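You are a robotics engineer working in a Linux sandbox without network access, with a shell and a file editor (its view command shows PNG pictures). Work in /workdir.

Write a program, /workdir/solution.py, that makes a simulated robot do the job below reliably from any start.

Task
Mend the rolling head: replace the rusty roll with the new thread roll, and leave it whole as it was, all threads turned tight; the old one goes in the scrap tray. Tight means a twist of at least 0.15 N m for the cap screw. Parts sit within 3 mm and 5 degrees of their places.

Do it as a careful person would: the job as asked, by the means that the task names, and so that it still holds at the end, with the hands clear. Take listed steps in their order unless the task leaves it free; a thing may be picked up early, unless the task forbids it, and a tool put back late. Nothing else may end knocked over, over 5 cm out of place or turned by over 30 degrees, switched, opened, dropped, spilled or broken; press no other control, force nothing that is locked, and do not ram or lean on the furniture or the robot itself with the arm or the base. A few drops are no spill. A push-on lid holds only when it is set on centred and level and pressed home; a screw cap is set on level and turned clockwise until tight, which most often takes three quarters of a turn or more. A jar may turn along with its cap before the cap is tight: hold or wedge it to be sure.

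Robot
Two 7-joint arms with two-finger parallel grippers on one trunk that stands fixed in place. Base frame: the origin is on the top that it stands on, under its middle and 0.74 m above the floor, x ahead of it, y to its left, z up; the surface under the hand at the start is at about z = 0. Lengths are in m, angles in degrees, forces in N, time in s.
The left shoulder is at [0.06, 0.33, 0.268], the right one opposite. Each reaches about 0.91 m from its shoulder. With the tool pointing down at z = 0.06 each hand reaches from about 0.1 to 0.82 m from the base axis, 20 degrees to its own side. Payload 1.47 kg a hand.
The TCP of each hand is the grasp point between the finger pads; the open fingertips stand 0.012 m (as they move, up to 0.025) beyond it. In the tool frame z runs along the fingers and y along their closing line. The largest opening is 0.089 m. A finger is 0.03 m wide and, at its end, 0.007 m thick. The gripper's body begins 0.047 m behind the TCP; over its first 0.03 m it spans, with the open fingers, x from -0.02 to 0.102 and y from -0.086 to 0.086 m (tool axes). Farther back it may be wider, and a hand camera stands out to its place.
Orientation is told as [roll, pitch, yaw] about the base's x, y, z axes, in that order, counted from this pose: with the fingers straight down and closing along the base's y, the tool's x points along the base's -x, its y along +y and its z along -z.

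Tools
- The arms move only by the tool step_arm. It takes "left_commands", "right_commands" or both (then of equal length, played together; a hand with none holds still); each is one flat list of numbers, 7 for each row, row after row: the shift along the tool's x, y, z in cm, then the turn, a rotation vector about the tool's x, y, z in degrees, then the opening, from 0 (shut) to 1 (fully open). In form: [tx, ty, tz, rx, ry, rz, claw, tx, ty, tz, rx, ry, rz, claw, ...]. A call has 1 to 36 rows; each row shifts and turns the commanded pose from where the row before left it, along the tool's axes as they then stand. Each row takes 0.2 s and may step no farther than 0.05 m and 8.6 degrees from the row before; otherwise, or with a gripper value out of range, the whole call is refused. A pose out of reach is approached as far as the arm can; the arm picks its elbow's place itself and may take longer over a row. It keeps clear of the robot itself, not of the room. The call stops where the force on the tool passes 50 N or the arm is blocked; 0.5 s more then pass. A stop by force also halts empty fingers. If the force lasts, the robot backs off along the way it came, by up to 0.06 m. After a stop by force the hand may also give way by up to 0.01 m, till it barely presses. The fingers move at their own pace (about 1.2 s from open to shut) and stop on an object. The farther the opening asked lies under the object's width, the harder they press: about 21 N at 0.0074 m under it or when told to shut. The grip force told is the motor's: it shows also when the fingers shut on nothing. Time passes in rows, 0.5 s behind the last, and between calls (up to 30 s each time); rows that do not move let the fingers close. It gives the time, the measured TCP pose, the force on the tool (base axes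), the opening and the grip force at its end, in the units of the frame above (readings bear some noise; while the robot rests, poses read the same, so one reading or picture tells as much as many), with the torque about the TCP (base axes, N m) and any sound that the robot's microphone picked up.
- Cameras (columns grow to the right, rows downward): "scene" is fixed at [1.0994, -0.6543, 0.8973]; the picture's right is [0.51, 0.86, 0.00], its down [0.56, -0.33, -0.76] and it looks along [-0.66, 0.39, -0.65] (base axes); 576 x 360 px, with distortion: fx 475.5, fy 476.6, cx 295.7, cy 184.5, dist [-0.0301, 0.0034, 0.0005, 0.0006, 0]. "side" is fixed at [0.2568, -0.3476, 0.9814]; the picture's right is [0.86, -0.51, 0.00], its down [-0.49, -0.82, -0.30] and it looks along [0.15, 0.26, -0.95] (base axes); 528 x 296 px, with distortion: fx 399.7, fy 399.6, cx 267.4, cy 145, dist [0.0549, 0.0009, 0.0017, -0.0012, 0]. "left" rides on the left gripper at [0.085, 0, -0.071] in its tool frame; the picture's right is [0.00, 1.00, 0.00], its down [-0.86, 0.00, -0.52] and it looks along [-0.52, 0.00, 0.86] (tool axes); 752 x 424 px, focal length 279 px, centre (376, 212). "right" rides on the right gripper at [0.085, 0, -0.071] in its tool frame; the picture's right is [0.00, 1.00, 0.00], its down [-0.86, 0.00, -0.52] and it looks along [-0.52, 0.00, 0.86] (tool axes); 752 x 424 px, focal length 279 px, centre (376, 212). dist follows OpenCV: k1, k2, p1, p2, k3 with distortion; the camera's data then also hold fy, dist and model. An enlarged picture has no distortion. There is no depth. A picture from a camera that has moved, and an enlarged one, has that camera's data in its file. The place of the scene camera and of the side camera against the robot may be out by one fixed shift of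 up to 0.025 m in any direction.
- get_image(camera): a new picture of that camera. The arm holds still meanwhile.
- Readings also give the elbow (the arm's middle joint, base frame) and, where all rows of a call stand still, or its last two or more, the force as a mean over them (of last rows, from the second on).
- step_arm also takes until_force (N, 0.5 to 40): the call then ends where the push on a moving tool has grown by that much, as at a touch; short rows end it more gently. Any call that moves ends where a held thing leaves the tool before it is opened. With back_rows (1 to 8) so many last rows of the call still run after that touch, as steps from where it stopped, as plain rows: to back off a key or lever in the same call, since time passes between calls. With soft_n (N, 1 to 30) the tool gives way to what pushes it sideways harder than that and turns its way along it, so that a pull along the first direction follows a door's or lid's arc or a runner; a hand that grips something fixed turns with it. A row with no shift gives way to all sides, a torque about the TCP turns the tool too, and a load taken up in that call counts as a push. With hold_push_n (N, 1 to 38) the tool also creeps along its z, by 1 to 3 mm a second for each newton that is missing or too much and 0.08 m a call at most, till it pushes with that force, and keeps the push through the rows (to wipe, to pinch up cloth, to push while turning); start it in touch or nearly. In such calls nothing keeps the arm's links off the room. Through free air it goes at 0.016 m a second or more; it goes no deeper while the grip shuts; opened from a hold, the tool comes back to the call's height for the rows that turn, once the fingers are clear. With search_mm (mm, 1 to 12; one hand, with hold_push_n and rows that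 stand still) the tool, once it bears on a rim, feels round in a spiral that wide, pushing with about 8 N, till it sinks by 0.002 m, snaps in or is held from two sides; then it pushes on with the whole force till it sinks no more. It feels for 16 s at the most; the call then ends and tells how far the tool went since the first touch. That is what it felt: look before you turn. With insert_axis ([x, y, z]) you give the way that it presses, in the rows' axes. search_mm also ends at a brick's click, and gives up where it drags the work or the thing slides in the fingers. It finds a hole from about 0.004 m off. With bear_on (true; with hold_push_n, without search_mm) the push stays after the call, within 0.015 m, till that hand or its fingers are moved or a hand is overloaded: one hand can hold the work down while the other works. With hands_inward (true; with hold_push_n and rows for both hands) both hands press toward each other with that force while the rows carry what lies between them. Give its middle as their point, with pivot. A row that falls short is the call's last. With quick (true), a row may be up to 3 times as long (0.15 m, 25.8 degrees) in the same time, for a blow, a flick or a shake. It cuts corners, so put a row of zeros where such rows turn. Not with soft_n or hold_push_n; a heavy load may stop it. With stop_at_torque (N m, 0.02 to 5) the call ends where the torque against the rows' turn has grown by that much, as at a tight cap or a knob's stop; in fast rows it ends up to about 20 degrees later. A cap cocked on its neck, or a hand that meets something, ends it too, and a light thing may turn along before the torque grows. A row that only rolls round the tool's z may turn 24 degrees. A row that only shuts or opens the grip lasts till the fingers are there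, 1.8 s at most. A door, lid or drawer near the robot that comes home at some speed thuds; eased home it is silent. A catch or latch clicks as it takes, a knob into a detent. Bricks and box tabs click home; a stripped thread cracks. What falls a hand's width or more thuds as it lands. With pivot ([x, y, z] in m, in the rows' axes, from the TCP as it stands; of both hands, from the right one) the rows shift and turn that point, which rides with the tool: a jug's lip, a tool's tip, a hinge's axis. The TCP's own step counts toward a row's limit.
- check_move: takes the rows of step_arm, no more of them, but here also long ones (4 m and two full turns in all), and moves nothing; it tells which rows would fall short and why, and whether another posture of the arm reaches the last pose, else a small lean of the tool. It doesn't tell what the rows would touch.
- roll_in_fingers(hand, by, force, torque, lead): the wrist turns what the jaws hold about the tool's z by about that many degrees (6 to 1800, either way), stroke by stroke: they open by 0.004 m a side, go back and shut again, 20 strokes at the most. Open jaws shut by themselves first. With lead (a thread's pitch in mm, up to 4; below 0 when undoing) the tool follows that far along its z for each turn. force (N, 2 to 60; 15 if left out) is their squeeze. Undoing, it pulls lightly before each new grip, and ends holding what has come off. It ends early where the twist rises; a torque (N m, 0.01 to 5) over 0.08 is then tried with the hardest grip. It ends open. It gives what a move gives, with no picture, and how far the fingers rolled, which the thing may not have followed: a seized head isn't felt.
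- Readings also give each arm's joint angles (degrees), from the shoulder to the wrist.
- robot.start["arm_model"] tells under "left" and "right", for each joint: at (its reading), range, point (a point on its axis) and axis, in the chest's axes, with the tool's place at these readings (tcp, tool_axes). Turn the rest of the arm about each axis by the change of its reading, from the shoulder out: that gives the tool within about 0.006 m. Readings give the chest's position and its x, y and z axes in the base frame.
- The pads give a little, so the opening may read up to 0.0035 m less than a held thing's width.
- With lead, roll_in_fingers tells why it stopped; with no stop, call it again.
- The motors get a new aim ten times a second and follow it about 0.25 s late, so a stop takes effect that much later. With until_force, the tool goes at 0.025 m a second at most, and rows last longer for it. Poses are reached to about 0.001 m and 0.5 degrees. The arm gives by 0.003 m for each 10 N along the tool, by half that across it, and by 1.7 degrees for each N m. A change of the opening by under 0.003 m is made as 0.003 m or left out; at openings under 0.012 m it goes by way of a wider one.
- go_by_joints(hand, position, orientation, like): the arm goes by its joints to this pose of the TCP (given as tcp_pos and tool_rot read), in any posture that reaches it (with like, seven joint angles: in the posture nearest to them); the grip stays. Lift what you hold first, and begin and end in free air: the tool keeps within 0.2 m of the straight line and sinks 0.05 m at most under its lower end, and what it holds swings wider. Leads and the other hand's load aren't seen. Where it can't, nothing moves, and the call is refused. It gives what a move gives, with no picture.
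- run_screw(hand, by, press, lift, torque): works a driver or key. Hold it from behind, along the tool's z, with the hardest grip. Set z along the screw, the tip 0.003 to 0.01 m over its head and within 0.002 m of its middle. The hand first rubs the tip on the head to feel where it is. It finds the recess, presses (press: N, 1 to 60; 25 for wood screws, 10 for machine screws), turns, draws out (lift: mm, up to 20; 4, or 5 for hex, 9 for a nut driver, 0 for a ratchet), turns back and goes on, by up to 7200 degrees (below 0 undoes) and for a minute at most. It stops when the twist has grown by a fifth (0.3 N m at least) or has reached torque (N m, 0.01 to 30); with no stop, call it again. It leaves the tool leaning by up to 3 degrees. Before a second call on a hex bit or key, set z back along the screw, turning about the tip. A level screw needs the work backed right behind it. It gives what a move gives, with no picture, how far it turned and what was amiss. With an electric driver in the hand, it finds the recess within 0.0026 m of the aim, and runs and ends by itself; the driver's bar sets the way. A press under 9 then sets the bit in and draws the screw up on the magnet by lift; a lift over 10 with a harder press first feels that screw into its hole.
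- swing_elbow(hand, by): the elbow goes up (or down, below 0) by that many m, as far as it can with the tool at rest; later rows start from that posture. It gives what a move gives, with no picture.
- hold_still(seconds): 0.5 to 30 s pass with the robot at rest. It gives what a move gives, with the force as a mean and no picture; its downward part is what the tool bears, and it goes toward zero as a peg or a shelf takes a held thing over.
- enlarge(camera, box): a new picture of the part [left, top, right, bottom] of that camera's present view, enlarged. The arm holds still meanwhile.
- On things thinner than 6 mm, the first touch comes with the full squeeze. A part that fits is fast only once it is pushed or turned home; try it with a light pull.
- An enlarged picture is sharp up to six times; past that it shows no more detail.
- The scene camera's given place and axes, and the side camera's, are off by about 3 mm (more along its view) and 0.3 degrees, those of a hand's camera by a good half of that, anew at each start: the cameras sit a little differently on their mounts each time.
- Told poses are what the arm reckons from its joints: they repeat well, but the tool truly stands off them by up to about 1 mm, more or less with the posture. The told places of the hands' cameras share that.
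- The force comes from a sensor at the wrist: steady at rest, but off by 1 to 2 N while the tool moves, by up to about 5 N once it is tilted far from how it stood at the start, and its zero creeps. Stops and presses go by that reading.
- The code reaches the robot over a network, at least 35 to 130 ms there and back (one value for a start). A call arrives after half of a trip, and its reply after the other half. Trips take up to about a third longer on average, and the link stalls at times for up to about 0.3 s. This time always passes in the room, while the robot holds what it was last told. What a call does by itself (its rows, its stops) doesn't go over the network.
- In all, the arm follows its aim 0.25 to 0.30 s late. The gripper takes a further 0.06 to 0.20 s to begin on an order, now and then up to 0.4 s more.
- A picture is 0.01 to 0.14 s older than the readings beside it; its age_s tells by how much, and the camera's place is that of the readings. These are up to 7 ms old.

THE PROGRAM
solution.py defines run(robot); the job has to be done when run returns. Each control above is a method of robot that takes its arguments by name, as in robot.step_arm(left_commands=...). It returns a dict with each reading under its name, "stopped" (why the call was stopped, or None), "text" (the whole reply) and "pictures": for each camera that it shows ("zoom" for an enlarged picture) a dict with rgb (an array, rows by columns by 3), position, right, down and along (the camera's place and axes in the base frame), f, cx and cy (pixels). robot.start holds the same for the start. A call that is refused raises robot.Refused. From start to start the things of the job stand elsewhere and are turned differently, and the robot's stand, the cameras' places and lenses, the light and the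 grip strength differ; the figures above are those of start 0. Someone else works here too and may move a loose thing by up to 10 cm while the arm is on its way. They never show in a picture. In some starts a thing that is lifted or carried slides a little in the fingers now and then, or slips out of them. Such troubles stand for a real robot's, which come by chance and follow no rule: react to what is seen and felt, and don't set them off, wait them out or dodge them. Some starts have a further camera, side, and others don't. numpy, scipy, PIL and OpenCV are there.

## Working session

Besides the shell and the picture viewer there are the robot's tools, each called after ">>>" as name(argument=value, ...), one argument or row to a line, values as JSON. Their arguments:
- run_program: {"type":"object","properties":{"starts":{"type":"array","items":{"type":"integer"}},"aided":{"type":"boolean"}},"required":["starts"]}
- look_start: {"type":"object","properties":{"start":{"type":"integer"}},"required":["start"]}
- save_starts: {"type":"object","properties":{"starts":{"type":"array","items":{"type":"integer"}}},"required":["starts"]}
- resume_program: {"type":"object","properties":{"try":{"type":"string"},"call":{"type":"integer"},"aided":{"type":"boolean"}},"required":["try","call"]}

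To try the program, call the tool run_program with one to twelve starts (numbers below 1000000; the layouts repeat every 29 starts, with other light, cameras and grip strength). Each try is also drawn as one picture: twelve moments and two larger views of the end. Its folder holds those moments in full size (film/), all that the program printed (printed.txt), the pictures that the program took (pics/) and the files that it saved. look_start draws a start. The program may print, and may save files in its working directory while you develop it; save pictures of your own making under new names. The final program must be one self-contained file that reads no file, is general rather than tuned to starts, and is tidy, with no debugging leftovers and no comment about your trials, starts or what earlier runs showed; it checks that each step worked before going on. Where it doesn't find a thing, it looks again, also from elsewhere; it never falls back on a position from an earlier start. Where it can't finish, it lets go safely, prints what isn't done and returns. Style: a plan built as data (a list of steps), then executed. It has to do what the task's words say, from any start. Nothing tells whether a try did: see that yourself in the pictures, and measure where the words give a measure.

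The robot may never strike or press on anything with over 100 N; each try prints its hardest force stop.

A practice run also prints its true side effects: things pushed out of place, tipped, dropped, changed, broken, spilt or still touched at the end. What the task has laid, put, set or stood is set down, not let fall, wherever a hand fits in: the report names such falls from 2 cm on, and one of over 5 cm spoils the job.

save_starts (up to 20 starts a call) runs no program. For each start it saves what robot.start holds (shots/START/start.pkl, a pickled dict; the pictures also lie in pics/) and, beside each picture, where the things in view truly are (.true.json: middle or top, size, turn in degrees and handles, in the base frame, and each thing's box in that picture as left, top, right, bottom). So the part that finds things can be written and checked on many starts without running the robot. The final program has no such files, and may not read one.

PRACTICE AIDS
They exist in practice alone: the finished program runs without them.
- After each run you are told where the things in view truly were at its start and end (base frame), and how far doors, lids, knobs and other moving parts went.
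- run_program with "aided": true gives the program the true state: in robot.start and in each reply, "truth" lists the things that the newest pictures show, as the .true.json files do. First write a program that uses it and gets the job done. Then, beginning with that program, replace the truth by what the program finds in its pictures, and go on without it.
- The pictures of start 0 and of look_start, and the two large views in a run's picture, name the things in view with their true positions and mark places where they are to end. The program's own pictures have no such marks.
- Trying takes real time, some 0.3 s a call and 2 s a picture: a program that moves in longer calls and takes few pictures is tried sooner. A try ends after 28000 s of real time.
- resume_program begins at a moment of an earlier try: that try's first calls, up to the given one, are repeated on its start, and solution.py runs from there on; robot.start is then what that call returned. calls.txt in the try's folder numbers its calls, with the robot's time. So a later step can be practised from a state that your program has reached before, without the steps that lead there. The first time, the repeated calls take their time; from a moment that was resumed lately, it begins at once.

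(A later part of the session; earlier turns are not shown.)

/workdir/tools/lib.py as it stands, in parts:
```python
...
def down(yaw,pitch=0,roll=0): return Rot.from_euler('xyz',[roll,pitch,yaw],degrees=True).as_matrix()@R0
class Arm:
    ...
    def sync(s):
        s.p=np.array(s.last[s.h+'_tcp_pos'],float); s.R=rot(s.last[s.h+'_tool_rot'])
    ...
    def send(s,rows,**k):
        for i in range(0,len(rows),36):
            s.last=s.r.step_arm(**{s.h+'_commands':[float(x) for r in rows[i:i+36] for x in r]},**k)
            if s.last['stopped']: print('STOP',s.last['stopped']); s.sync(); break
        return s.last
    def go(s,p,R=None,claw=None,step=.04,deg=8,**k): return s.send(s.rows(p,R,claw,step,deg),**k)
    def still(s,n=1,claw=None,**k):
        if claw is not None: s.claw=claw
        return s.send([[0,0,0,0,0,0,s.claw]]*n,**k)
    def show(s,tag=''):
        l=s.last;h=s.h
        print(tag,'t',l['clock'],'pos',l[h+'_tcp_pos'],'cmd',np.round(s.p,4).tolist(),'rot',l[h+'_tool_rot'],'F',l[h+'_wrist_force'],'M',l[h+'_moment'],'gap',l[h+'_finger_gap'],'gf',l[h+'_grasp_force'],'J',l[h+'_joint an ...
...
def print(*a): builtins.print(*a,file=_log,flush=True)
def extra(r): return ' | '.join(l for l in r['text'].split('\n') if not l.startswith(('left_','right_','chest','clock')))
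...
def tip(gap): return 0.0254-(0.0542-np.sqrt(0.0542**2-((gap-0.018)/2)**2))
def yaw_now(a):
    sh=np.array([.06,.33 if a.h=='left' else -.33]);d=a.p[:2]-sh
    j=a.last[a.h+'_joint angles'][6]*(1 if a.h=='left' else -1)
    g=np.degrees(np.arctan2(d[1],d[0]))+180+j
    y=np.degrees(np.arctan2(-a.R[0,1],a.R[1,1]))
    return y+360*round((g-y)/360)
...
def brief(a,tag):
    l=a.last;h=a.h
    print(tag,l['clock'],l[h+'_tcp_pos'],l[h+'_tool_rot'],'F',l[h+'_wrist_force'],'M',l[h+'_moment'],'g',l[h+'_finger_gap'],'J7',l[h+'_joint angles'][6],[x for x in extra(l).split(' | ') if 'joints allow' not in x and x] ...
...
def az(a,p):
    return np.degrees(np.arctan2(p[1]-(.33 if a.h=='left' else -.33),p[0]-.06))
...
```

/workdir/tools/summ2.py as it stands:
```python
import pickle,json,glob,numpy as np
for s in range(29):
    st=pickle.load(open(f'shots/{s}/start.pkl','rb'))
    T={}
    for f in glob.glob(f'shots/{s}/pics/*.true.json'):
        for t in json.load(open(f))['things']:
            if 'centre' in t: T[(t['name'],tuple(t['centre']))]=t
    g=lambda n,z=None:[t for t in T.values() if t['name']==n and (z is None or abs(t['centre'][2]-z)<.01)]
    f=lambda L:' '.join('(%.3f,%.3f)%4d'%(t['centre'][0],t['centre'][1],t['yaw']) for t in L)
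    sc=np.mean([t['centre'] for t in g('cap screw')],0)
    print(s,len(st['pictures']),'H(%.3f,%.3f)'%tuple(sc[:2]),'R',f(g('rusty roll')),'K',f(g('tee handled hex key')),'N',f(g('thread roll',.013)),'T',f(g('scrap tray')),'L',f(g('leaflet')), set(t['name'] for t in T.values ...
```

View /workdir/view/t.png

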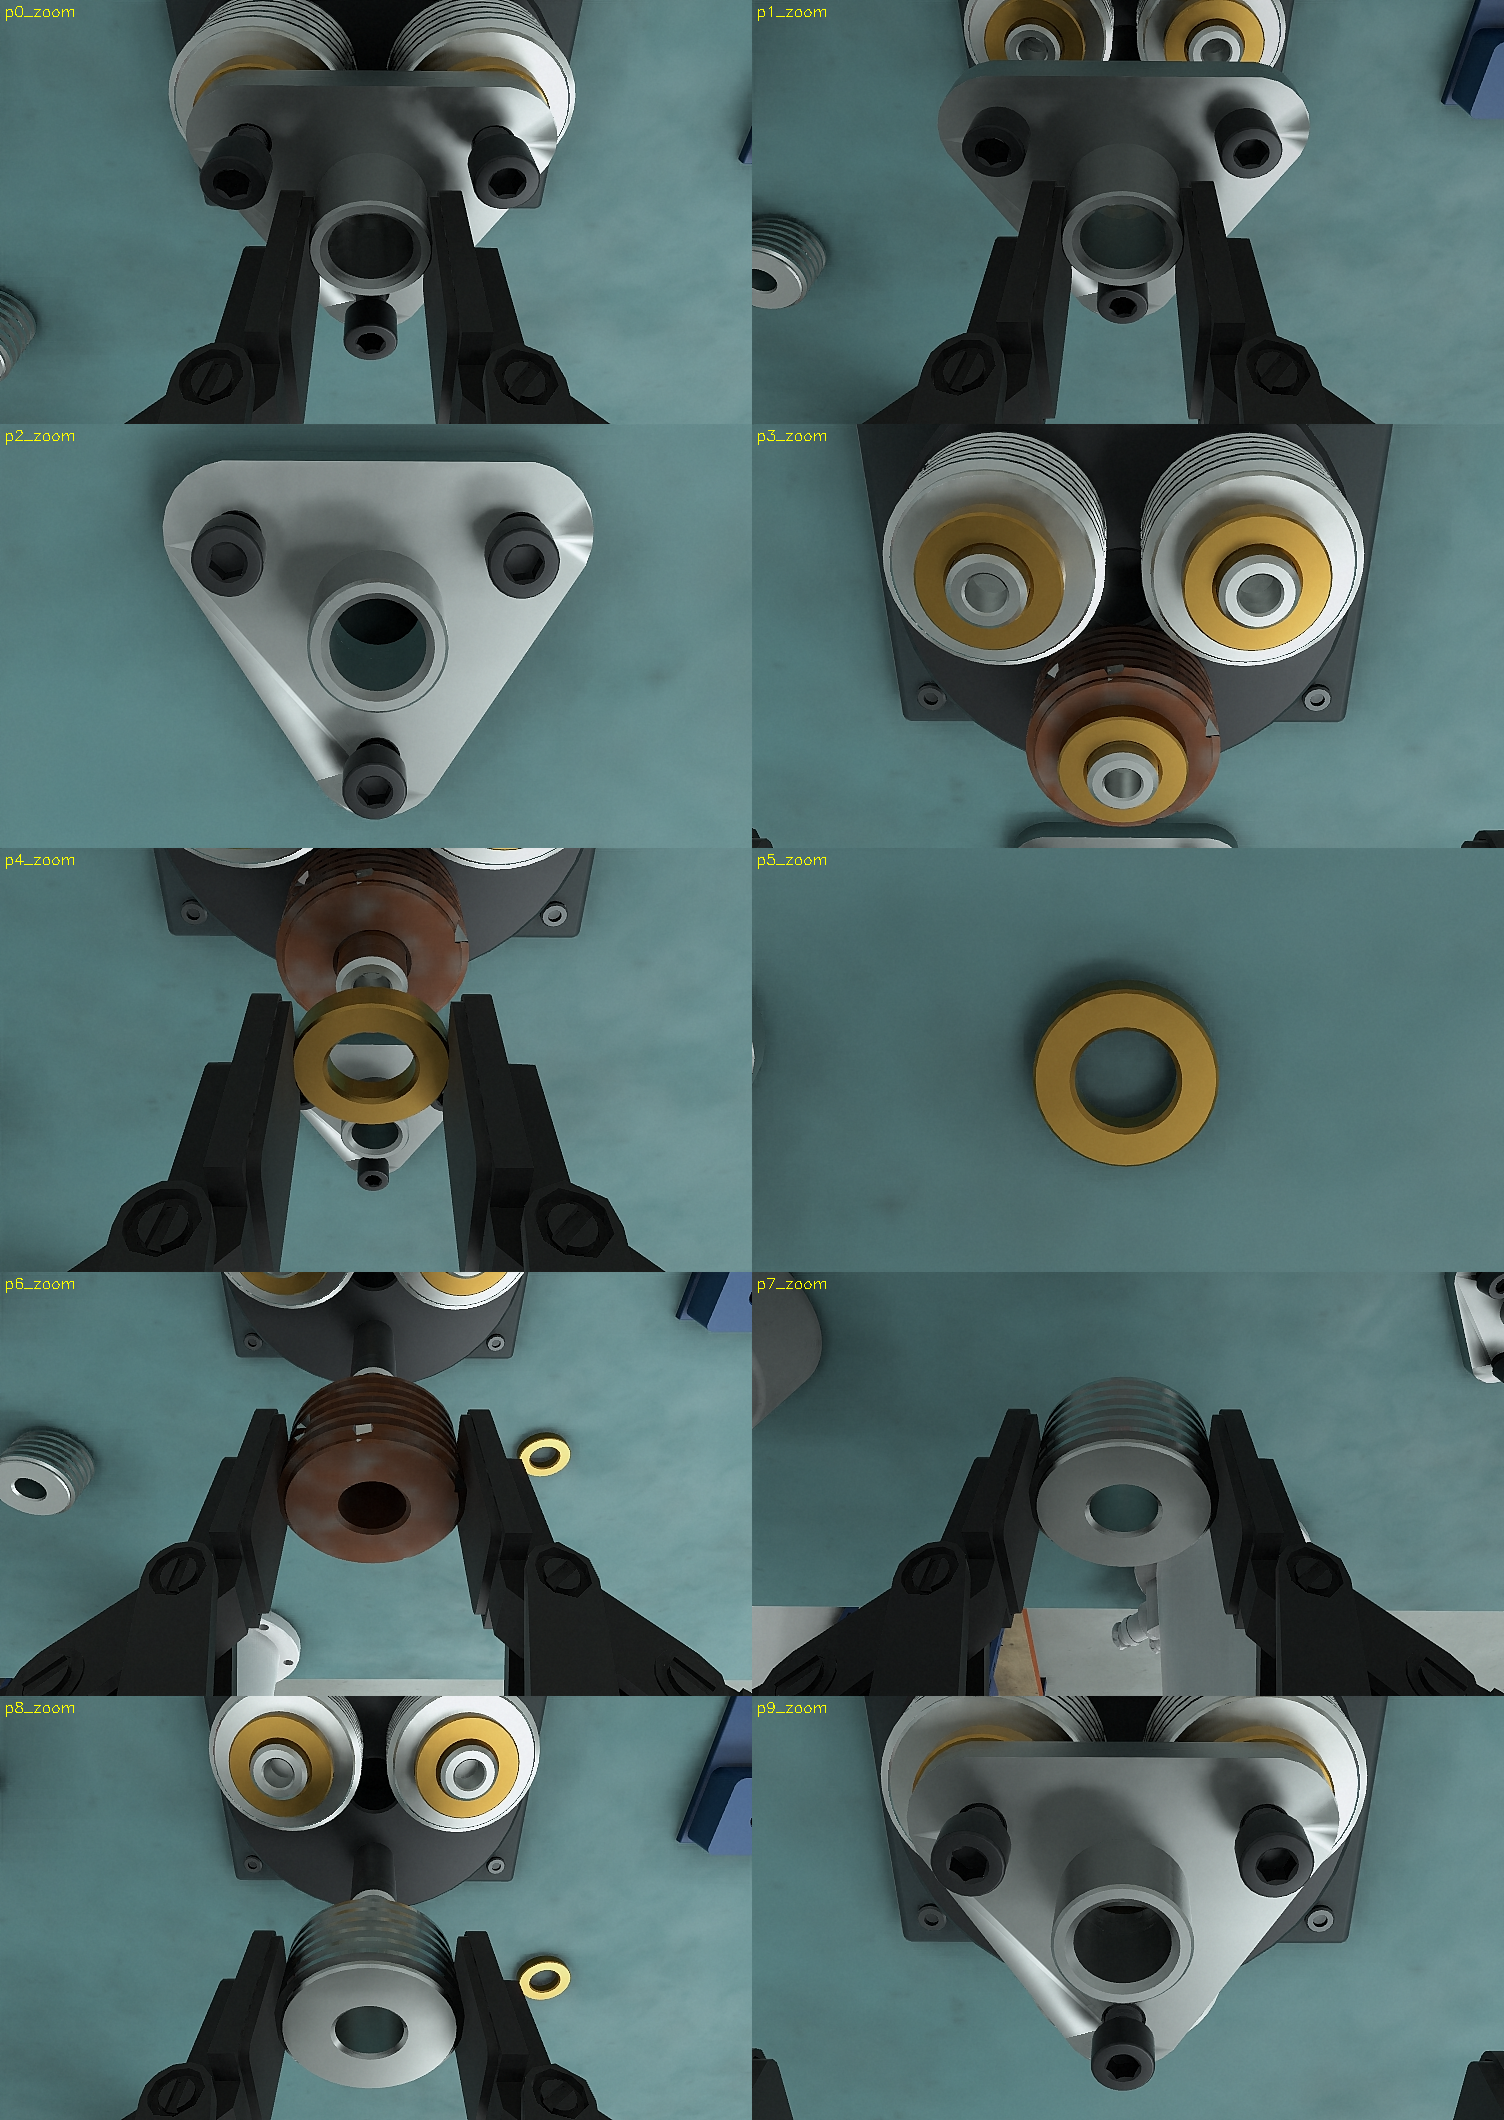

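```bash
cd /workdir && cat tools/e9.py; echo ------; cut -c1-220 runs/011_start3/log.txt | head -40; echo -----; cat tools/e11.py | head -40; echo ----; python3 tools/summ2.py
```

```text
def run(robot):
    a=Arm(robot,'right');Y=225;R=down(Y)
    t=grab(a,hf(0,0,0),.088,.024,Y,-.0085,'plate'); zoom(robot,a,hf(0,0,.09),'p0',110)
    a.go(t+[0,0,.015],step=.003);brief(a,'up');a.go(t+[0,0,.04],step=.01);tr(robot,['plate','screw']);zoom(robot,a,a.pos-[0,0,.03],'p1',110)
    d=HR@[0,-.14,0]
    a.go(t+d+[0,0,.04],step=.02);lower(a,t+d-[0,0,.076],R,'plate');release(a,.024);tr(robot,['plate','screw']);zoom(robot,a,hf(0,-.14,.02),'p2',50)
    a.go(hf(0,0,.16),claw=1);zoom(robot,a,hf(0,0,.07),'p3',70)
    S=hf(*SC[0],0)
    w=grab(a,S,.0712,.030,Y,0,'washer');a.go(w+[0,0,.015],step=.004);brief(a,'up');a.go(w+[0,0,.03]);zoom(robot,a,a.pos-[0,0,.022],'p4',90)
    dw=HR@[.1,-.1,0]
    a.go(w+dw+[0,0,.03],step=.02);lower(a,w+dw-[0,0,.070],R,'washer');release(a,.03);tr(robot,['washer']);zoom(robot,a,S+dw,'p5',40)
    r=grab(a,S,.049,.046,Y,0,'rusty');a.go(r+[0,0,.04],step=.005);brief(a,'up');a.go(r+[0,0,.06]);zoom(robot,a,a.pos-[0,0,.01],'p6',130)
    T=np.array([.242,.012,r[2]-.040]);a.go(T+[0,0,.1],step=.02);lower(a,T,R,'tray');release(a,.046);tr(robot,['rusty'])
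    n=grab(a,[.157,-.138,0],.005,.046,Y,0,'new');a.go(n+[0,0,.11],step=.02);zoom(robot,a,a.pos-[0,0,.01],'p7',130)
    a.go(r+[0,0,.06],step=.02);zoom(robot,a,S+[0,0,.079],'p8',130);lower(a,r,R,'new',.04);release(a,.046);tr(robot,['thread'])
    w2=grab(a,S+dw,.0012,.030,Y,0,'washer');a.go(w2+[0,0,.1],step=.02);a.go(w+[0,0,.03],step=.02);lower(a,w,R,'washer');release(a,.03);tr(robot,['washer'])
    t2=grab(a,hf(0,-.14,0),.012,.024,Y,-.0085,'plate');a.go(t2+[0,0,.116],step=.01);a.go(t+[0,0,.04],step=.02);lower(a,t,R,'plate',.02);release(a,.024);tr(robot,['plate','screw'])
    a.go(hf(0,0,.16),claw=1);zoom(robot,a,hf(0,0,.09),'p9',70)
------
plate down 254.8 [0.3831, -0.1827, 0.1132] [-0.1, 0.4, -134.7] F [-0.2, 0.1, 0.3] M [-0.02, -0.01, 0.0] g 0.0316 J7 -21.7 
plate shut 256.0 [0.383, -0.1827, 0.1132] [-0.1, 0.4, -134.7] F [-0.3, 0.1, 0.5] M [-0.01, -0.02, -0.02] g 0.026 J7 -21.8 
up 257.9 [0.3828, -0.1829, 0.1283] [-0.1, 0.4, -134.7] F [-0.6, 0.6, -2.4] M [-0.11, -0.06, -0.01] g 0.026 J7 -21.7 
    T [('front', [0.383, -0.183, 0.13], -45.0, 0, [0.117, 0.143]), ('cap s', [0.367, -0.199, 0.122], 173.0, 0, [0.112, 0.133]), ('cap s', [0.419, -0.185, 0.123], 172.0, 0, [0.112, 0.133]), ('cap s', [0.381, -0.147, 0.123
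plate set 265.3 [0.2848, -0.2814, 0.0371] [0.1, 0.1, -135.2] F [-0.8, -0.5, 0.4] M [0.0, 0.02, 0.02] g 0.026 J7 -29.0 
    T [('front', [0.285, -0.281, 0.013], -45.0, 0, [0.0, 0.026]), ('cap s', [0.268, -0.298, 0.011], 172.0, 0, [0.0, 0.021]), ('cap s', [0.32, -0.284, 0.011], 171.0, 0, [0.0, 0.021]), ('cap s', [0.282, -0.246, 0.011], 179
washer down 275.9 [0.3658, -0.1985, 0.0955] [-0.1, 0.0, -134.8] F [-0.5, -0.1, 0.2] M [0.03, -0.06, 0.01] g 0.0372 J7 -22.3 
washer shut 277.1 [0.3668, -0.1991, 0.0954] [-0.1, 0.0, -134.8] F [-0.5, 0.0, 0.4] M [0.0, -0.06, 0.0] g 0.03 J7 -22.4 
up 278.5 [0.3682, -0.1986, 0.1112] [-0.1, 0.0, -134.8] F [-0.3, 0.1, 0.0] M [-0.02, -0.04, 0.0] g 0.03 J7 -22.5 
washer set 285.9 [0.367, -0.3405, 0.0255] [0.0, 0.0, -135.3] F [-0.1, 0.1, 0.6] M [0.0, -0.04, 0.01] g 0.03 J7 -44.9 
    T [('bronz', [0.367, -0.34, 0.003], -45.0, 0, [0.0, 0.006]), ('bronz', [0.419, -0.185, 0.073], -45.0, 0, [0.07, 0.076]), ('bronz', [0.381, -0.147, 0.073], -45.0, 0, [0.07, 0.076])]
rusty down 295.5 [0.3674, -0.1987, 0.0725] [0.0, -0.1, -134.8] F [-0.4, 0.1, 0.7] M [-0.01, -0.06, 0.0] g 0.0524 J7 -22.5 
rusty shut 297.3 [0.3676, -0.1985, 0.0728] [0.1, 0.0, -134.8] F [0.0, -0.1, 0.7] M [-0.05, -0.03, 0.0] g 0.046 J7 -22.4 
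up 299.6 [0.3676, -0.1981, 0.1132] [0.1, 0.0, -134.8] F [-0.5, 0.2, -2.2] M [-0.03, -0.06, -0.01] g 0.046 J7 -22.7 
tray set 307.9 [0.2425, 0.0121, 0.0329] [0.0, -0.3, -134.9] F [-1.2, 0.3, 0.7] M [-0.1, -0.09, 0.0] g 0.046 J7 22.7 
    T [('rusty', [0.242, 0.011, 0.017], -46.0, 0, [0.004, 0.03])]
new down 316.1 [0.157, -0.138, 0.0282] [-0.2, 0.2, -134.9] F [-0.1, 0.5, 0.8] M [-0.08, 0.0, 0.0] g 0.0544 J7 3.3 
new shut 318.1 [0.1569, -0.138, 0.0282] [-0.1, 0.2, -134.9] F [0.1, 1.1, 0.5] M [-0.04, 0.02, -0.02] g 0.0456 J7 3.4 
new set 328.2 [0.3671, -0.1982, 0.0723] [0.0, -0.3, -135.4] F [0.3, 0.6, -2.2] M [-0.01, -0.04, 0.0] g 0.0456 J7 -21.1 
    T [('threa', [0.367, -0.199, 0.057], -21.0, 0, [0.044, 0.07]), ('threa', [0.419, -0.185, 0.057], -45.0, 0, [0.044, 0.07]), ('threa', [0.381, -0.147, 0.057], -45.0, 0, [0.044, 0.07])]
washer down 336.2 [0.3677, -0.3402, 0.0258] [-0.2, 0.2, -135.2] F [-0.6, 0.0, 0.8] M [-0.01, -0.08, 0.01] g 0.0372 J7 -45.3 
washer shut 337.6 [0.3678, -0.3403, 0.0258] [-0.2, 0.2, -135.2] F [-0.8, 0.0, 0.9] M [0.0, -0.09, 0.0] g 0.03 J7 -45.3 
washer set 345.6 [0.3677, -0.1984, 0.0959] [-0.3, -0.1, -134.6] F [-1.7, -0.2, 3.1] M [-0.03, -0.06, 0.0] g 0.03 J7 -22.5 
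    T [('bronz', [0.367, -0.199, 0.073], -45.0, 0, [0.07, 0.076]), ('bronz', [0.419, -0.185, 0.073], -45.0, 0, [0.07, 0.076]), ('bronz', [0.381, -0.147, 0.073], -45.0, 0, [0.07, 0.076])]
plate down 353.0 [0.284, -0.2823, 0.0363] [-0.1, 0.1, -135.1] F [-0.7, 0.1, 0.6] M [-0.03, -0.09, 0.01] g 0.0304 J7 -28.3 
plate shut 354.2 [0.2839, -0.2818, 0.037] [0.1, -0.1, -134.8] F [-0.1, -0.1, 0.9] M [-0.13, -0.15, 0.01] g 0.026 J7 -28.1 
plate set 363.3 [0.3832, -0.1829, 0.1153] [-0.1, -0.2, -134.8] F [-4.5, -1.4, 5.9] M [0.06, 0.03, 0.04] g 0.026 J7 -20.7 
    T [('front', [0.383, -0.182, 0.089], -45.0, 0, [0.076, 0.102]), ('cap s', [0.367, -0.199, 0.089], 172.0, 0, [0.079, 0.1]), ('cap s', [0.419, -0.185, 0.089], 171.0, 0, [0.079, 0.1]), ('cap s', [0.381, -0.147, 0.089], 
-----
def things(r): return [t for t in r['truth'] if 'centre' in t]
def run(robot):
    T=things(robot.start)
    g=lambda n,z=None:[t for t in T if t['name']==n and (z is None or abs(t['centre'][2]-z)<.01)]
    K=np.array(g('tee handled hex key')[0]['centre']);ky=g('tee handled hex key')[0]['yaw']
    Hc=np.mean([t['centre'] for t in g('cap screw')],0)
    N=np.array(g('thread roll',.013)[0]['centre'])
    main='right' if Hc[1]<-.05 else 'left'
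    park(robot,'left' if main=='right' else 'right')
    for h in ('left','right'):
        a=Arm(robot,h); a.last=robot.hold_still(seconds=.5); a.sync()
        for name,P,z,yw,mod in (('key',K,.103,ky,180),('head',Hc,.07,ky+90,180),('new',N,.028,0,1)):
            y=pick_yaw(a,P,yw,mod); y0=yaw_now(a)
            rows=[];a.sync();p0=a.p.copy()
            for i in range(1,5): rows+=a.rows(p0+(np.array([P[0],P[1],.25])-p0)*i/4,down(y0+(y-y0)*i/4),None,9,900)
            rows+=a.rows([P[0],P[1],z],None,None,9,900)
            r=robot.check_move(**{h+'_commands':[float(x) for q in rows for x in q]})
            print(h,name,'r=%.3f'%np.hypot(P[0]-.06,P[1]-(.33 if h=='left' else -.33)),round(y-az(a,P)),r['text'][:420].replace('\n',' | '),[k for k in r if k not in ('text','stopped','truth','pictures')] if name=='key' and h=='left' else '')
    a=Arm(robot,main); a.last=robot.hold_still(seconds=.5); a.sync()
    K[2]=.103;y=pick_yaw(a,K,ky,180)
    goy(a,K+[0,0,.12],y,claw=.5); a.go(K+[0,0,.01],step=.02); fix(a,K,down(y)); a.show('key')
    a.still(1,claw=0); a.go(K+[0,0,.11],step=.02); a.show('up')
    P=Hc+[0,0,.13];goy(a,P,az(a,P)+60); last=None
    for i in range(24):
        r=roll(a,240 if i%2 else -240) if i<12 else a.go(P+[0,0,.0]+((K-Hc)*[.5,.5,0] if i%2==0 else 0),step=.01)
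        if r['stopped']: print(r['text'])
        r=robot.get_image(camera=main)
        k=[t for t in things(r) if 'key' in t['name']]
        if not k: print('no key seen',r.get('clock'));break
        k=k[0];o=(round(1000*(a.pos[2]-k['foot_top_z'][0])),k['tilt'])
        if last is None or abs(o[0]-last[0])>1 or abs(o[1]-last[1])>1: print('t',a.last['clock'],o,a.last[main+'_finger_gap'],a.last[main+'_grasp_force']);last=o
        if o[0]>140: break
    a.show('end')
----
0 4 H(0.389,-0.177) R (0.367,-0.199) -45 K (0.555,-0.301) -45 N (0.233,-0.257) 141 T (0.226,-0.005) -47 L (0.615,-0.003) -54  14
1 4 H(0.389,-0.177) R (0.367,-0.199) -45 K (0.555,-0.301) -45 N (0.284,-0.291)  11 T (0.275,-0.078)-145 L (0.567,0.018) -47  14
2 4 H(0.318,0.106) R (0.296,0.128)-135 K (0.194,-0.060)-135 N (0.217,0.326)-120 T (0.443,0.287)-162 L (0.574,0.000)-135  14
3 4 H(0.389,-0.177) R (0.367,-0.199) -45 K (0.555,-0.301) -45 N (0.157,-0.138) -20 T (0.242,0.012) 136 L (0.592,-0.047) -51  14
4 4 H(0.247,0.035) R (0.226,0.057)-135 K (0.124,-0.131)-135 N (0.326,0.192) 141 T (0.466,0.162)-135 L (0.481,-0.070)-136  14
5 4 H(0.389,-0.177) R (0.367,-0.199) -45 K (0.555,-0.301) -45 N (0.179,-0.081)-135 T (0.299,-0.028) -72 L (0.573,0.063) -49  14
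6 4 H(0.318,0.106) R (0.296,0.128)-135 K (0.194,-0.060)-135 N (0.425,0.211) -44 T (0.315,0.326)  34 L (0.594,-0.046)-137  14
7 4 H(0.389,-0.177) R (0.367,-0.199) -45 K (0.555,-0.301) -45 N (0.174,-0.228) 150 T (0.264,-0.035)-173 L (0.561,0.011) -50  14
8 4 H(0.318,0.177) R (0.296,0.199)-135 K (0.194,0.011)-135 N (0.362,0.318)-173 T (0.550,0.279)-155 L (0.409,-0.082)-152  14
9 4 H(0.200,-0.150) R (0.169,-0.150) -90 K (0.230,-0.355) -90 N (0.036,-0.128) -88 T (0.169,0.093) -58 L (0.508,-0.097) -92  13
10 4 H(0.318,0.106) R (0.296,0.128)-135 K (0.194,-0.060)-135 N (0.333,0.257)  72 T (0.490,0.226)-131 L (0.570,-0.031)-137  13
11 4 H(0.318,0.106) R (0.296,0.128)-135 K (0.194,-0.060)-135 N (0.259,0.359) -29 T (0.391,0.276)-122 L (0.517,-0.121)-132  13
12 4 H(0.389,-0.177) R (0.367,-0.199) -45 K (0.555,-0.301) -45 N (0.146,-0.121)-167 T (0.247,-0.031) -74 L (0.603,-0.052) -43  14
13 4 H(0.247,0.035) R (0.226,0.057)-135 K (0.124,-0.131)-135 N (0.283,0.214)-166 T (0.388,0.155) 138 L (0.521,-0.067)-143  13
14 4 H(0.318,-0.106) R (0.296,-0.128) -45 K (0.484,-0.230) -45 N (0.148,-0.211) -78 T  L (0.563,-0.020) -59  13
15 4 H(0.318,0.106) R (0.296,0.128)-135 K (0.194,-0.060)-135 N (0.353,0.299) -76 T (0.479,0.193) 176 L (0.598,-0.047)-137  14
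16 4 H(0.389,-0.177) R (0.367,-0.199) -45 K (0.555,-0.301) -45 N (0.468,-0.060)  95 T (0.201,-0.082) 121 L (0.645,-0.017) -43  14
17 4 H(0.318,0.106) R (0.296,0.128)-135 K (0.194,-0.060)-135 N (0.438,0.117) -94 T (0.550,0.247)-106 L (0.547,-0.054)-141  13
18 4 H(0.389,-0.177) R (0.367,-0.199) -45 K (0.555,-0.301) -45 N (0.191,-0.244) -35 T (0.196,-0.004) -44 L (0.579,0.001) -55  14
19 4 H(0.318,0.106) R (0.296,0.128)-135 K (0.194,-0.060)-135 N (0.252,0.228)  34 T (0.431,0.244)  27 L (0.533,-0.012)-155  13
20 4 H(0.318,0.106) R (0.296,0.128)-135 K (0.194,-0.060)-135 N (0.273,0.324)  22 T (0.473,0.215)  -9 L (0.557,-0.061)-134  13
21 4 H(0.354,-0.212) R (0.332,-0.234) -45 K (0.520,-0.336) -45 N (0.484,-0.202)  44 T (0.205,-0.085)  79 L (0.593,-0.026) -45  14
22 4 H(0.318,0.177) R (0.296,0.199)-135 K (0.194,0.011)-135 N (0.207,0.233)  64 T (0.272,0.414) -64 L (0.455,-0.018)-152  14
23 4 H(0.200,-0.150) R (0.169,-0.150) -90 K (0.230,-0.355) -90 N (0.073,-0.122)  68 T (0.189,0.069) -99 L (0.502,-0.075) -91  13
24 4 H(0.389,-0.177) R (0.367,-0.199) -45 K (0.555,-0.301) -45 N (0.239,-0.168) -75 T (0.264,-0.025) 125 L (0.604,-0.015) -41  14
25 4 H(0.389,-0.177) R (0.367,-0.199) -45 K (0.555,-0.301) -45 N (0.341,-0.324)  49 T (0.252,0.031) -48 L (0.638,-0.032) -48  14
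26 4 H(0.247,0.035) R (0.226,0.057)-135 K (0.124,-0.131)-135 N (0.262,0.252) -74 T (0.427,0.117)-148 L (0.532,-0.086)-127  13
27 4 H(0.389,-0.177) R (0.367,-0.199) -45 K (0.555,-0.301) -45 N (0.410,-0.051)   6 T (0.234,-0.070) -68 L (0.590,0.039) -43  14
28 4 H(0.247,0.035) R (0.226,0.057)-135 K (0.124,-0.131)-135 N (0.326,0.288)   2 T (0.458,0.182)   7 L (0.549,-0.072)-136  14
```

```bash
cd /workdir && cat tools/e12.py; echo; for f in runs/014_start0/log.txt; do cut -c1-200 $f | head -50; done; echo ----; grep -l pivot tools/e*.py; python3 - <<'E'
import pickle
s=pickle.load(open('shots/0/start.pkl','rb'))
print([k for k in s]); 
import json; print(json.dumps(s['arm_model']['left'])[:1800])
print({k:(v if k!='rgb' else v.shape) for k,v in s['pictures']['left'].items()})
E
```

```text
def run(robot):
    park(robot,'left')
    a=Arm(robot,'right');S=hf(*SC[0],0)
    # finger shape: look at it from the other cameras
    Y=225;OFF=.0095
    def pose(y,z): R=down(y);return np.array([S[0],S[1],z])-R[:,0]*OFF,R
    z=.0862+tip(.013)
    p,R=pose(Y,z)
    goy(a,p+[0,0,.04],Y,claw=.0175/.0889);a.sync();fix(a,p+[0,0,.015],R);a.go(p,R,step=.004);brief(a,'down')
    zoom(robot,a,S+[0,0,.09],'f0',100)
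    def turn(deg,per=8.5,**k):
        n=int(np.ceil(abs(deg)/per));r=a.send([[0,0,0,0,0,deg/n,a.claw]]*n,pivot=[OFF,0,0],**k);a.sync();return r
    for s in (1,-1):
        for i in range(7):
            turn(17*s);brief(a,'free %d'%(17*s*(i+1)))
            if np.linalg.norm(a.last['right_wrist_force'])>5: break
        turn(-17*s*(i+1))
    a.still(1,claw=0);brief(a,'shut')
    for i in range(12): turn(3);print('  t',a.last['right_tool_rot'][2],a.last['right_moment'],a.last['right_wrist_force'])
    tr(robot,['screw'],S)
    turn(-70);brief(a,'undone');tr(robot,['screw'],S)
    for per,k in ((24,{}),(24,dict(quick=True))):
        try: turn(48,per,**k);brief(a,'fast');turn(-48,per,**k);brief(a,'fast')
        except robot.Refused as e: print('refused',e)
    zoom(robot,a,S+[0,0,.09],'f1',100)
    a.still(1,claw=.0175/.0889);brief(a,'open')
    a.go(a.p+[0,0,.08]);a.still(1,claw=.2)
    r=robot.enlarge(camera='scene',box=[250,120,370,200]);save('f2',r)

park t 4.6 pos [0.3106, 0.3294, 0.36] cmd [0.31, 0.33, 0.36] rot [0.2, 0.1, 90.2] F [-0.1, -0.2, 0.0] M [0.02, -0.02, -0.01] gap 0.0889 gf 0.1 J [4.0, -43.6, -2.4, 131.4, -1.5, 92.4, -87.6]
down 14.5 [0.3597, -0.2061, 0.1109] [0.1, 0.1, -135.2] F [-0.1, 0.1, 0.1] M [-0.02, -0.02, 0.0] g 0.0172 J7 -30.4 
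free 17 15.6 [0.3587, -0.2039, 0.1111] [-0.4, 0.0, -152.2] F [-0.2, 0.1, 0.0] M [-0.01, -0.04, 0.0] g 0.0172 J7 -14.6 
free 34 16.7 [0.3571, -0.2014, 0.1111] [-0.4, 0.1, -169.3] F [-0.1, 0.2, 0.1] M [-0.03, -0.01, 0.0] g 0.0172 J7 1.8 
free 51 17.7 [0.3576, -0.1984, 0.1108] [-0.5, 0.0, 173.9] F [0.0, 0.0, 0.2] M [0.01, 0.01, 0.0] g 0.0172 J7 18.0 
free 68 18.7 [0.3582, -0.1959, 0.1109] [-0.1, -0.2, 156.8] F [0.0, 0.0, 0.2] M [0.0, -0.01, 0.0] g 0.0172 J7 34.8 
free 85 19.7 [0.3569, -0.1924, 0.1102] [0.1, -0.4, 140.5] F [-7.6, 2.5, 1.4] M [0.07, -0.05, 0.19] g 0.0164 J7 49.5 
free -17 23.4 [0.3627, -0.2076, 0.1114] [-0.1, 0.0, -117.9] F [-0.2, -0.1, 0.2] M [0.01, -0.04, -0.01] g 0.0172 J7 -46.7 
free -34 24.4 [0.3647, -0.2086, 0.1114] [-0.1, 0.0, -100.9] F [-0.3, 0.0, 0.1] M [0.01, -0.05, -0.01] g 0.0172 J7 -62.7 
free -51 25.4 [0.368, -0.2085, 0.1104] [0.1, 0.2, -84.1] F [-0.2, 0.3, 0.0] M [-0.06, -0.02, 0.0] g 0.0172 J7 -78.9 
free -68 26.4 [0.3709, -0.2083, 0.1106] [0.0, 0.2, -66.8] F [-0.2, -0.2, 0.3] M [0.03, -0.03, 0.01] g 0.0172 J7 -95.3 
free -85 27.4 [0.3744, -0.2095, 0.1109] [0.0, 0.1, -50.3] F [2.1, -7.7, 0.3] M [-0.07, -0.05, -0.14] g 0.0164 J7 -111.2 
shut 31.3 [0.3601, -0.2057, 0.1118] [-0.1, 0.3, -134.9] F [-1.8, 1.6, 1.3] M [0.06, 0.0, 0.04] g 0.0117 J7 -30.9 
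  t -138.1 [0.04, 0.04, 0.09] [-2.3, 0.6, 3.0]
  t -141.0 [0.03, 0.04, 0.14] [-1.9, 0.9, 2.9]
  t -143.8 [0.0, 0.01, 0.14] [-2.5, 1.8, 2.7]
  t -146.9 [0.06, 0.02, 0.18] [-2.3, 1.6, 2.4]
  t -149.6 [0.04, 0.01, 0.17] [-1.5, 1.4, 1.8]
  t -152.7 [0.01, -0.05, 0.15] [-0.5, 3.2, 1.2]
  t -155.9 [0.04, 0.01, 0.17] [-1.3, 1.5, 3.1]
  t -158.7 [0.03, -0.02, 0.14] [-1.5, 1.9, 2.8]
  t -161.8 [0.04, 0.0, 0.11] [-2.1, 2.1, 3.0]
  t -164.8 [0.03, -0.01, 0.14] [-1.7, 2.0, 2.8]
  t -167.8 [0.06, 0.0, 0.12] [-1.3, 1.7, 2.9]
  t -170.7 [0.02, -0.03, 0.08] [-1.4, 1.8, 3.2]
    T [('cap s', [0.367, -0.199, 0.082], -56.0, 0, [0.071, 0.092])]
undone 43.6 [0.3652, -0.2086, 0.1121] [0.0, 0.5, -101.3] F [-0.3, 1.7, 2.6] M [0.05, -0.04, 0.02] g 0.0117 J7 -62.9 
    T [('cap s', [0.367, -0.199, 0.082], -13.0, 0, [0.071, 0.092])]
refused row 1 steps farther than a row can; nothing moved
fast 44.8 [0.3586, -0.204, 0.1121] [-0.4, 0.2, -148.8] F [-1.3, 0.8, 3.9] M [0.05, -0.08, 0.21] g 0.0117 J7 -18.1 
fast 46.0 [0.3652, -0.2087, 0.1123] [-0.1, 0.3, -101.6] F [-0.7, 0.8, 3.1] M [-0.04, -0.03, -0.01] g 0.0117 J7 -62.7 
open 47.6 [0.365, -0.2086, 0.1113] [-0.1, 0.3, -100.9] F [-0.3, 0.1, 0.1] M [-0.01, -0.04, 0.01] g 0.0179 J7 -63.4 
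----
tools/e12.py
['stopped', 'text', 'clock', 'left_tcp_pos', 'left_tool_rot', 'left_wrist_force', 'left_moment', 'left_finger_gap', 'left_grasp_force', 'left_joint angles', 'left_elbow', 'right_tcp_pos', 'right_tool_rot', 'right_wrist_force', 'right_moment', 'right_finger_gap', 'right_grasp_force', 'right_joint angles', 'right_elbow', 'chest position', 'chest axes', 'pictures', 'arm_model']
{"at": [27.34, 8.09, 12.79, 89.77, -1.79, 82.33, -139.73], "range": [[-175.0, 175.0], [-116.0, 118.0], [-175.0, 175.0], [-3.0, 181.0], [-175.0, 175.0], [-95.0, 178.0], [-175.0, 175.0]], "point": [[0.06, 0.33, 0.0], [0.06, 0.33, 0.0], [0.0966, 0.3111, 0.2901], [0.1363, 0.2775, 0.2829], [0.4049, 0.0534, 0.3141], [0.4049, 0.0534, 0.3141], [0.4629, 0.0042, 0.2171]], "axis": [[0.0, 0.0, -1.0], [0.4593, 0.8883, 0.0], [-0.125, 0.0646, -0.9901], [0.6425, 0.7657, -0.0311], [-0.7565, 0.6403, 0.1332], [0.646, 0.7633, -0.0002], [-0.0001, 0.0004, 1.0]], "slides": [false, false, false, false, false, false, false], "tcp": [0.4629, 0.0042, 0.0673], "tool_axes": [[-1.0, -0.0005, -0.0001], [-0.0005, 1.0, -0.0004], [0.0001, -0.0004, -1.0]]}
{'position': array([0.3787, 0.004 , 0.4061]), 'right': array([-1.5e-03,  1.0e+00,  7.0e-04]), 'down': array([8.549e-01, 8.000e-04, 5.186e-01]), 'along': array([ 0.5186,  0.0013, -0.8549]), 'f': 278.8, 'cx': 376.0, 'cy': 212.0, 'age_s': 0.026, 'rgb': (424, 752, 3)}
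```

```bash
cd /workdir && for d in runs/015_start*; do echo -n "$d: "; grep '^key t' $d/log.txt | grep -v pos | sed 's/key t //; s/ 0.0[0-9]* [0-9.]* *$//' | tr '\n' ' '; echo; done; for d in runs/013_start*; do echo -n "$d: "; grep '^t ' $d/log.txt | cut -d' ' -f2-4| tr '\n' ' '; echo; done; python3 - <<'E'
import pickle,numpy as np
for s in (16,12,8,15):
  for i in range(10):
    r=pickle.load(open(f'runs/015_start{s}/kk{i}.pkl','rb'));h='left' if 'left' in r['pictures'] else 'right'
    k=[t for t in r['truth'] if 'key' in t['name'] and 'centre' in t]
    if i==0 and s==16: print(k)
    import sys;sys.path.insert(0,'tools')
    from scipy.spatial.transform import Rotation as Rot
    R=Rot.from_euler('xyz',r['reading'][h+'_tool_rot'],degrees=True).as_matrix()@np.diag([-1.,1,-1])
    if k: print(s,i,np.round(1000*R.T@(np.array(k[0]['centre'])-r['reading'][h+'_tcp_pos'])),k[0]['tilt'],end=' | ')
  print()
E
```

```text
runs/015_start12: 40.9 (99, 0) 43.0 (100, 1) 45.8 (99, 1) 48.5 (99, 1) 50.5 (100, 0) 53.3 (106, 0) 56.1 (106, 1) 58.9 (106, 0) 61.7 (106, 0) 64.4 (106, 1) 
runs/015_start13: 56.1 (99, 1) 57.4 (98, 1) 58.6 (99, 1) 62.4 (100, 0) 64.5 (99, 0) 66.7 (100, 0) 68.9 (99, 0) 71.3 (100, 0) 73.4 (99, 0) 75.5 (99, 0) 
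runs/015_start15: 60.1 (100, 1) 62.2 (100, 1) 64.4 (99, 0) 66.6 (100, 1) 69.0 (100, 0) 71.1 (99, 0) 73.2 (99, 0) 75.3 (99, 0) 77.4 (103, 0) 79.6 (103, 0) 
runs/015_start16: 39.4 (118, 1) 41.6 (118, 1) 43.7 (116, 1) 45.8 (118, 1) 47.8 (118, 2) 50.0 (118, 1) 52.1 (117, 1) 54.1 (124, 2) 56.9 (132, 18) 58.9 (126, 5) 
runs/015_start21: 40.6 (99, 0) 42.7 (99, 0) 44.7 (100, 0) 46.8 (99, 0) 49.5 (99, 0) 51.5 (99, 0) 54.2 (99, 0) 56.9 (100, 0) 59.6 (99, 0) 62.3 (100, 0) 
runs/015_start22: 59.0 (99, 0) 61.0 (99, 0) 63.7 (99, 0) 66.4 (99, 0) 69.1 (98, 0) 71.8 (99, 0) 74.5 (99, 0) 77.2 (99, 0) 80.0 (98, 0) 81.9 (99, 0) 
runs/015_start4: 55.8 (99, 0) 57.0 (99, 0) 58.3 (99, 0) 59.6 (99, 0) 60.9 (99, 0) 62.1 (99, 0) 63.4 (99, 0) 64.7 (99, 0) 66.0 (99, 0) 67.3 (99, 0) 
runs/015_start6: 60.8 (99, 1) 62.8 (98, 0) 64.9 (99, 0) 66.9 (98, 0) 68.9 (99, 0) 71.0 (99, 1) 73.1 (99, 0) 75.3 (99, 0) 77.5 (99, 0) 79.6 (98, 0) 
runs/015_start8: 61.8 (99, 0) 63.9 (104, 0) 66.8 (103, 0) 68.9 (104, 0) 71.0 (104, 1) 73.2 (103, 0) 75.3 (103, 0) 78.2 (103, 0) 81.1 (104, 1) 84.0 (104, 0) 
runs/015_start9: 41.8 (98, 0) 44.2 (99, 1) 46.6 (98, 0) 49.1 (98, 0) 51.8 (98, 0) 54.4 (99, 0) 57.0 (99, 1) 59.5 (99, 0) 62.1 (98, 0) 64.6 (98, 0) 
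runs/013_start11: 32.9 (102, 0) 41.3 (100, 0) 54.9 (102, 0) 57.7 (104, 0) 
runs/013_start14: 23.0 (121, 9) 
runs/013_start2: 33.3 (99, 0) 52.8 (105, 1) 
runs/013_start4: 26.4 (229, 0) 
runs/013_start7: 27.2 (100, 1) 
runs/013_start9: 21.5 (109, 0) 32.1 (115, 0) 42.7 (121, 0) 45.4 (127, 0) 53.7 (132, 34) 56.6 (135, 30) 59.4 (135, 32) 
[{'name': 'tee handled hex key', 'centre': [0.556, -0.301, 0.151], 'size': [0.076, 0.018, 0.108], 'yaw': -45.0, 'tilt': 1, 'foot_top_z': [0.096, 0.206]}]
16 0 [ 0. -1. 63.] 1 | 16 1 [ 0.  0. 63.] 1 | 16 2 [ 0. -0. 62.] 1 | 16 3 [ 1. -1. 63.] 1 | 16 4 [ 0. -0. 63.] 2 | 16 5 [ 1. -0. 63.] 1 | 16 6 [-0.  0. 62.] 1 | 16 7 [-0. -0. 68.] 2 | 16 8 [-14.   0.  69.] 18 | 16 9 [-4. -0. 69.] 5 | 
12 0 [ 0.  1. 46.] 0 | 12 1 [-1.  1. 45.] 1 | 12 2 [-0.  1. 45.] 1 | 12 3 [ 0.  0. 45.] 1 | 12 4 [-0.  1. 46.] 0 | 12 5 [-1.  1. 52.] 0 | 12 6 [-0.  0. 52.] 1 | 12 7 [-1. -0. 52.] 0 | 12 8 [-1. -0. 51.] 0 | 12 9 [-1.  0. 51.] 1 | 
8 0 [-0. -1. 45.] 0 | 8 1 [ 0.  0. 49.] 0 | 8 2 [-0. -0. 49.] 0 | 8 3 [ 0. -0. 50.] 0 | 8 4 [-0. -1. 50.] 1 | 8 5 [-0. -0. 49.] 0 | 8 6 [-0. -1. 49.] 0 | 8 7 [ 0. -1. 49.] 0 | 8 8 [-0.  0. 49.] 1 | 8 9 [-1. -0. 50.] 0 | 
15 0 [-0.  1. 45.] 1 | 15 1 [-1.  0. 45.] 1 | 15 2 [-0.  0. 45.] 0 | 15 3 [ 0.  0. 45.] 1 | 15 4 [-1.  0. 45.] 0 | 15 5 [-0.  0. 45.] 0 | 15 6 [-0.  0. 45.] 0 | 15 7 [-0.  1. 45.] 0 | 15 8 [ 0. -0. 48.] 0 | 15 9 [-0.  0. 49.] 0 | 
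```

```bash
cd /workdir && cat > tools/e14.py <<'E'
exec(open('/dev/null').read())
def polar(a,p,rel,claw=None):
    sh=np.array([.06,.33 if a.h=='left' else -.33]);a.sync()
    d0=a.p[:2]-sh;d1=np.array(p[:2])-sh
    q0=np.array([np.hypot(*d0),az(a,a.p),a.p[2],yaw_now(a)-az(a,a.p)]);q1=np.array([np.hypot(*d1),az(a,p),p[2],rel])
    rows=[];dq=q1-q0
    n=int(np.ceil(max(np.sqrt(dq[0]**2+dq[2]**2+(np.radians(dq[1])*max(q0[0],q1[0]))**2)/.04,abs(dq[1]+dq[3])/8,1)))
    for i in range(1,n+1):
        q=q0+dq*i/n
        rows+=a.rows([*(sh+q[0]*np.array([np.cos(np.radians(q[1])),np.sin(np.radians(q[1]))])),q[2]],down(q[1]+q[3]),claw,.049,8.5)
    a.send(rows);e=np.linalg.norm(a.pos-p)
    if e>.003: print('SHORT',a.h,np.round(p,3),rel,round(e,3),extra(a.last)[:300])
    a.sync()
def chk(robot,a,P,yaw,pitch=0):
    rows=[];a.sync();p0=a.p.copy();y0=yaw_now(a);R=down(yaw)@Rot.from_euler('y',pitch,degrees=True).as_matrix()
    sh=np.array([.06,.33 if a.h=='left' else -.33])
    for i in range(1,5): rows+=a.rows(p0+(np.array([P[0],P[1],.2])-p0)*i/4,down(y0+(yaw-y0)*i/4),None,9,900)
    rows+=a.rows(P,R,None,9,900);a.sync()
    t=robot.check_move(**{a.h+'_commands':[float(x) for q in rows for x in q]})['text']
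    return 'ok' if 'every row is in reach' in t else t
def run(robot):
    b=Arm(robot,'right');polar(b,[.29,-.33,.55],180);b.show('park');print(b.last['right_elbow'])
    b.last=robot.go_by_joints(hand='right',position=[.29,-.33,.55],orientation=[0,0,180],like=[0,-20,0,100,0,100,0]);b.show('gbj');print(b.last['right_elbow'],extra(b.last))
    a=Arm(robot,'left');a.last=b.last;a.sync()
    print('key',chk(robot,a,[.124,-.131,.103],45),chk(robot,a,[.124,-.131,.103],225))
    polar(a,[.36,.33,.2],180);a.show('a')
    seen=set()
    for z in (.025,.075,.103,.2):
        for rel in (180,90,30):
            out=[]
            for r in (.14,.16,.18,.2,.22,.24):
                t=chk(robot,a,[.06+r,.33,z],rel);out.append(t=='ok')
                if t!='ok' and r>.19 and len(seen)<3: seen.add(t);print(z,rel,r,t[:500])
            print('z',z,'rel',rel,out)
    for pit in (15,-15,25,-25): print('pitch',pit,[chk(robot,a,[.06+r,.33,.03],180,pit)=='ok' for r in (.12,.14,.16,.18,.2)])
    for z in (.025,.1,.2): print('far',z,[chk(robot,a,[.06+r*.5,.33-r*.866,z],120)=='ok' for r in (.62,.64,.66,.68,.7,.72,.74)])
    # command persistence
    polar(a,[.36,.42,.06],180,claw=.3);a.sync();T=a.p.copy();R=a.R.copy()
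    for i in range(6):
        a.go(T+[.02,.02,.03]);a.go(T);print('back',np.round((a.pos-T)*1e3,1),a.last['left_tool_rot'])
    for i in range(3): a.still(1);print('still',np.round((a.pos-T)*1e3,1),a.last['left_tool_rot'])
    for j in range(4):
        a.go(T+[.02,.02,.03]);a.go(T,R);print('back',np.round((a.pos-T)*1e3,1),a.last['left_tool_rot'])
        for i in range(2): a.sync();a.go(T,R);print('  fix',np.round((a.pos-T)*1e3,1),a.last['left_tool_rot'])
    a.sync();a.go([T[0],T[1],tip(.0267)-.003],step=.005);brief(a,'push')
    for i in range(3): a.still(1);brief(a,'still')
    for i in range(4): a.send([[0,0,-.1,0,0,0,a.claw]]);brief(a,'up1')
    a.sync();a.go(T)
E
sed -i 1d tools/e14.py; cat tools/lib.py tools/e14.py > solution.py
```

```text
(no output)
```

>>> run_program(
  starts=[4],
  aided=true,
)

```text
start 4: the program ran to its end; ended at 72 s after 159 calls; force stops 0; side effects: none; picture: runs/016_start4/film.png
truly, at the start (base frame, m): thread roll middle [0.326, 0.192, 0.013], turned 141.0 degrees; bronze thrust washer middle [0.226, 0.057, 0.073], turned -135.0 degrees; thread roll middle [0.239, 0.005, 0.057], turned -135.0 degrees; bronze thrust washer middle [0.239, 0.005, 0.073], turned -135.0 degrees; thread roll middle [0.277, 0.043, 0.057], turned -135.0 degrees; bronze thrust washer middle [0.277, 0.043, 0.073], turned -135.0 degrees; front plate middle [0.242, 0.041, 0.089], turned -135.0 degrees; cap screw middle [0.226, 0.057, 0.082], turned -135.0 degrees; cap screw middle [0.239, 0.005, 0.082], turned -135.0 degrees; cap screw middle [0.277, 0.043, 0.082], turned -135.0 degrees; rusty roll middle [0.226, 0.057, 0.057], turned -135.0 degrees; scrap tray top [0.466, 0.162, 0.004], turned -135.0 degrees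; leaflet middle [0.481, -0.07, 0.133], turned -136.0 degrees; scrap tray middle [0.466, 0.162, 0.015], turned -135.0 degrees; tee handled hex key middle [0.124, -0.131, 0.058], turned -135.0 degrees
truly, at the end (base frame, m): thread roll middle [0.326, 0.192, 0.013], turned 141.0 degrees; bronze thrust washer middle [0.226, 0.057, 0.073], turned -135.0 degrees; thread roll middle [0.239, 0.005, 0.057], turned -135.0 degrees; bronze thrust washer middle [0.239, 0.005, 0.073], turned -135.0 degrees; thread roll middle [0.277, 0.043, 0.057], turned -135.0 degrees; bronze thrust washer middle [0.277, 0.043, 0.073], turned -135.0 degrees; front plate middle [0.242, 0.041, 0.089], turned -135.0 degrees; cap screw middle [0.226, 0.057, 0.082], turned -135.0 degrees; cap screw middle [0.239, 0.005, 0.082], turned -135.0 degrees; cap screw middle [0.277, 0.043, 0.082], turned -135.0 degrees; rusty roll middle [0.226, 0.057, 0.057], turned -135.0 degrees; scrap tray top [0.466, 0.162, 0.004], turned -135.0 degrees; scrap tray middle [0.466, 0.162, 0.015], turned -135.0 degrees
```

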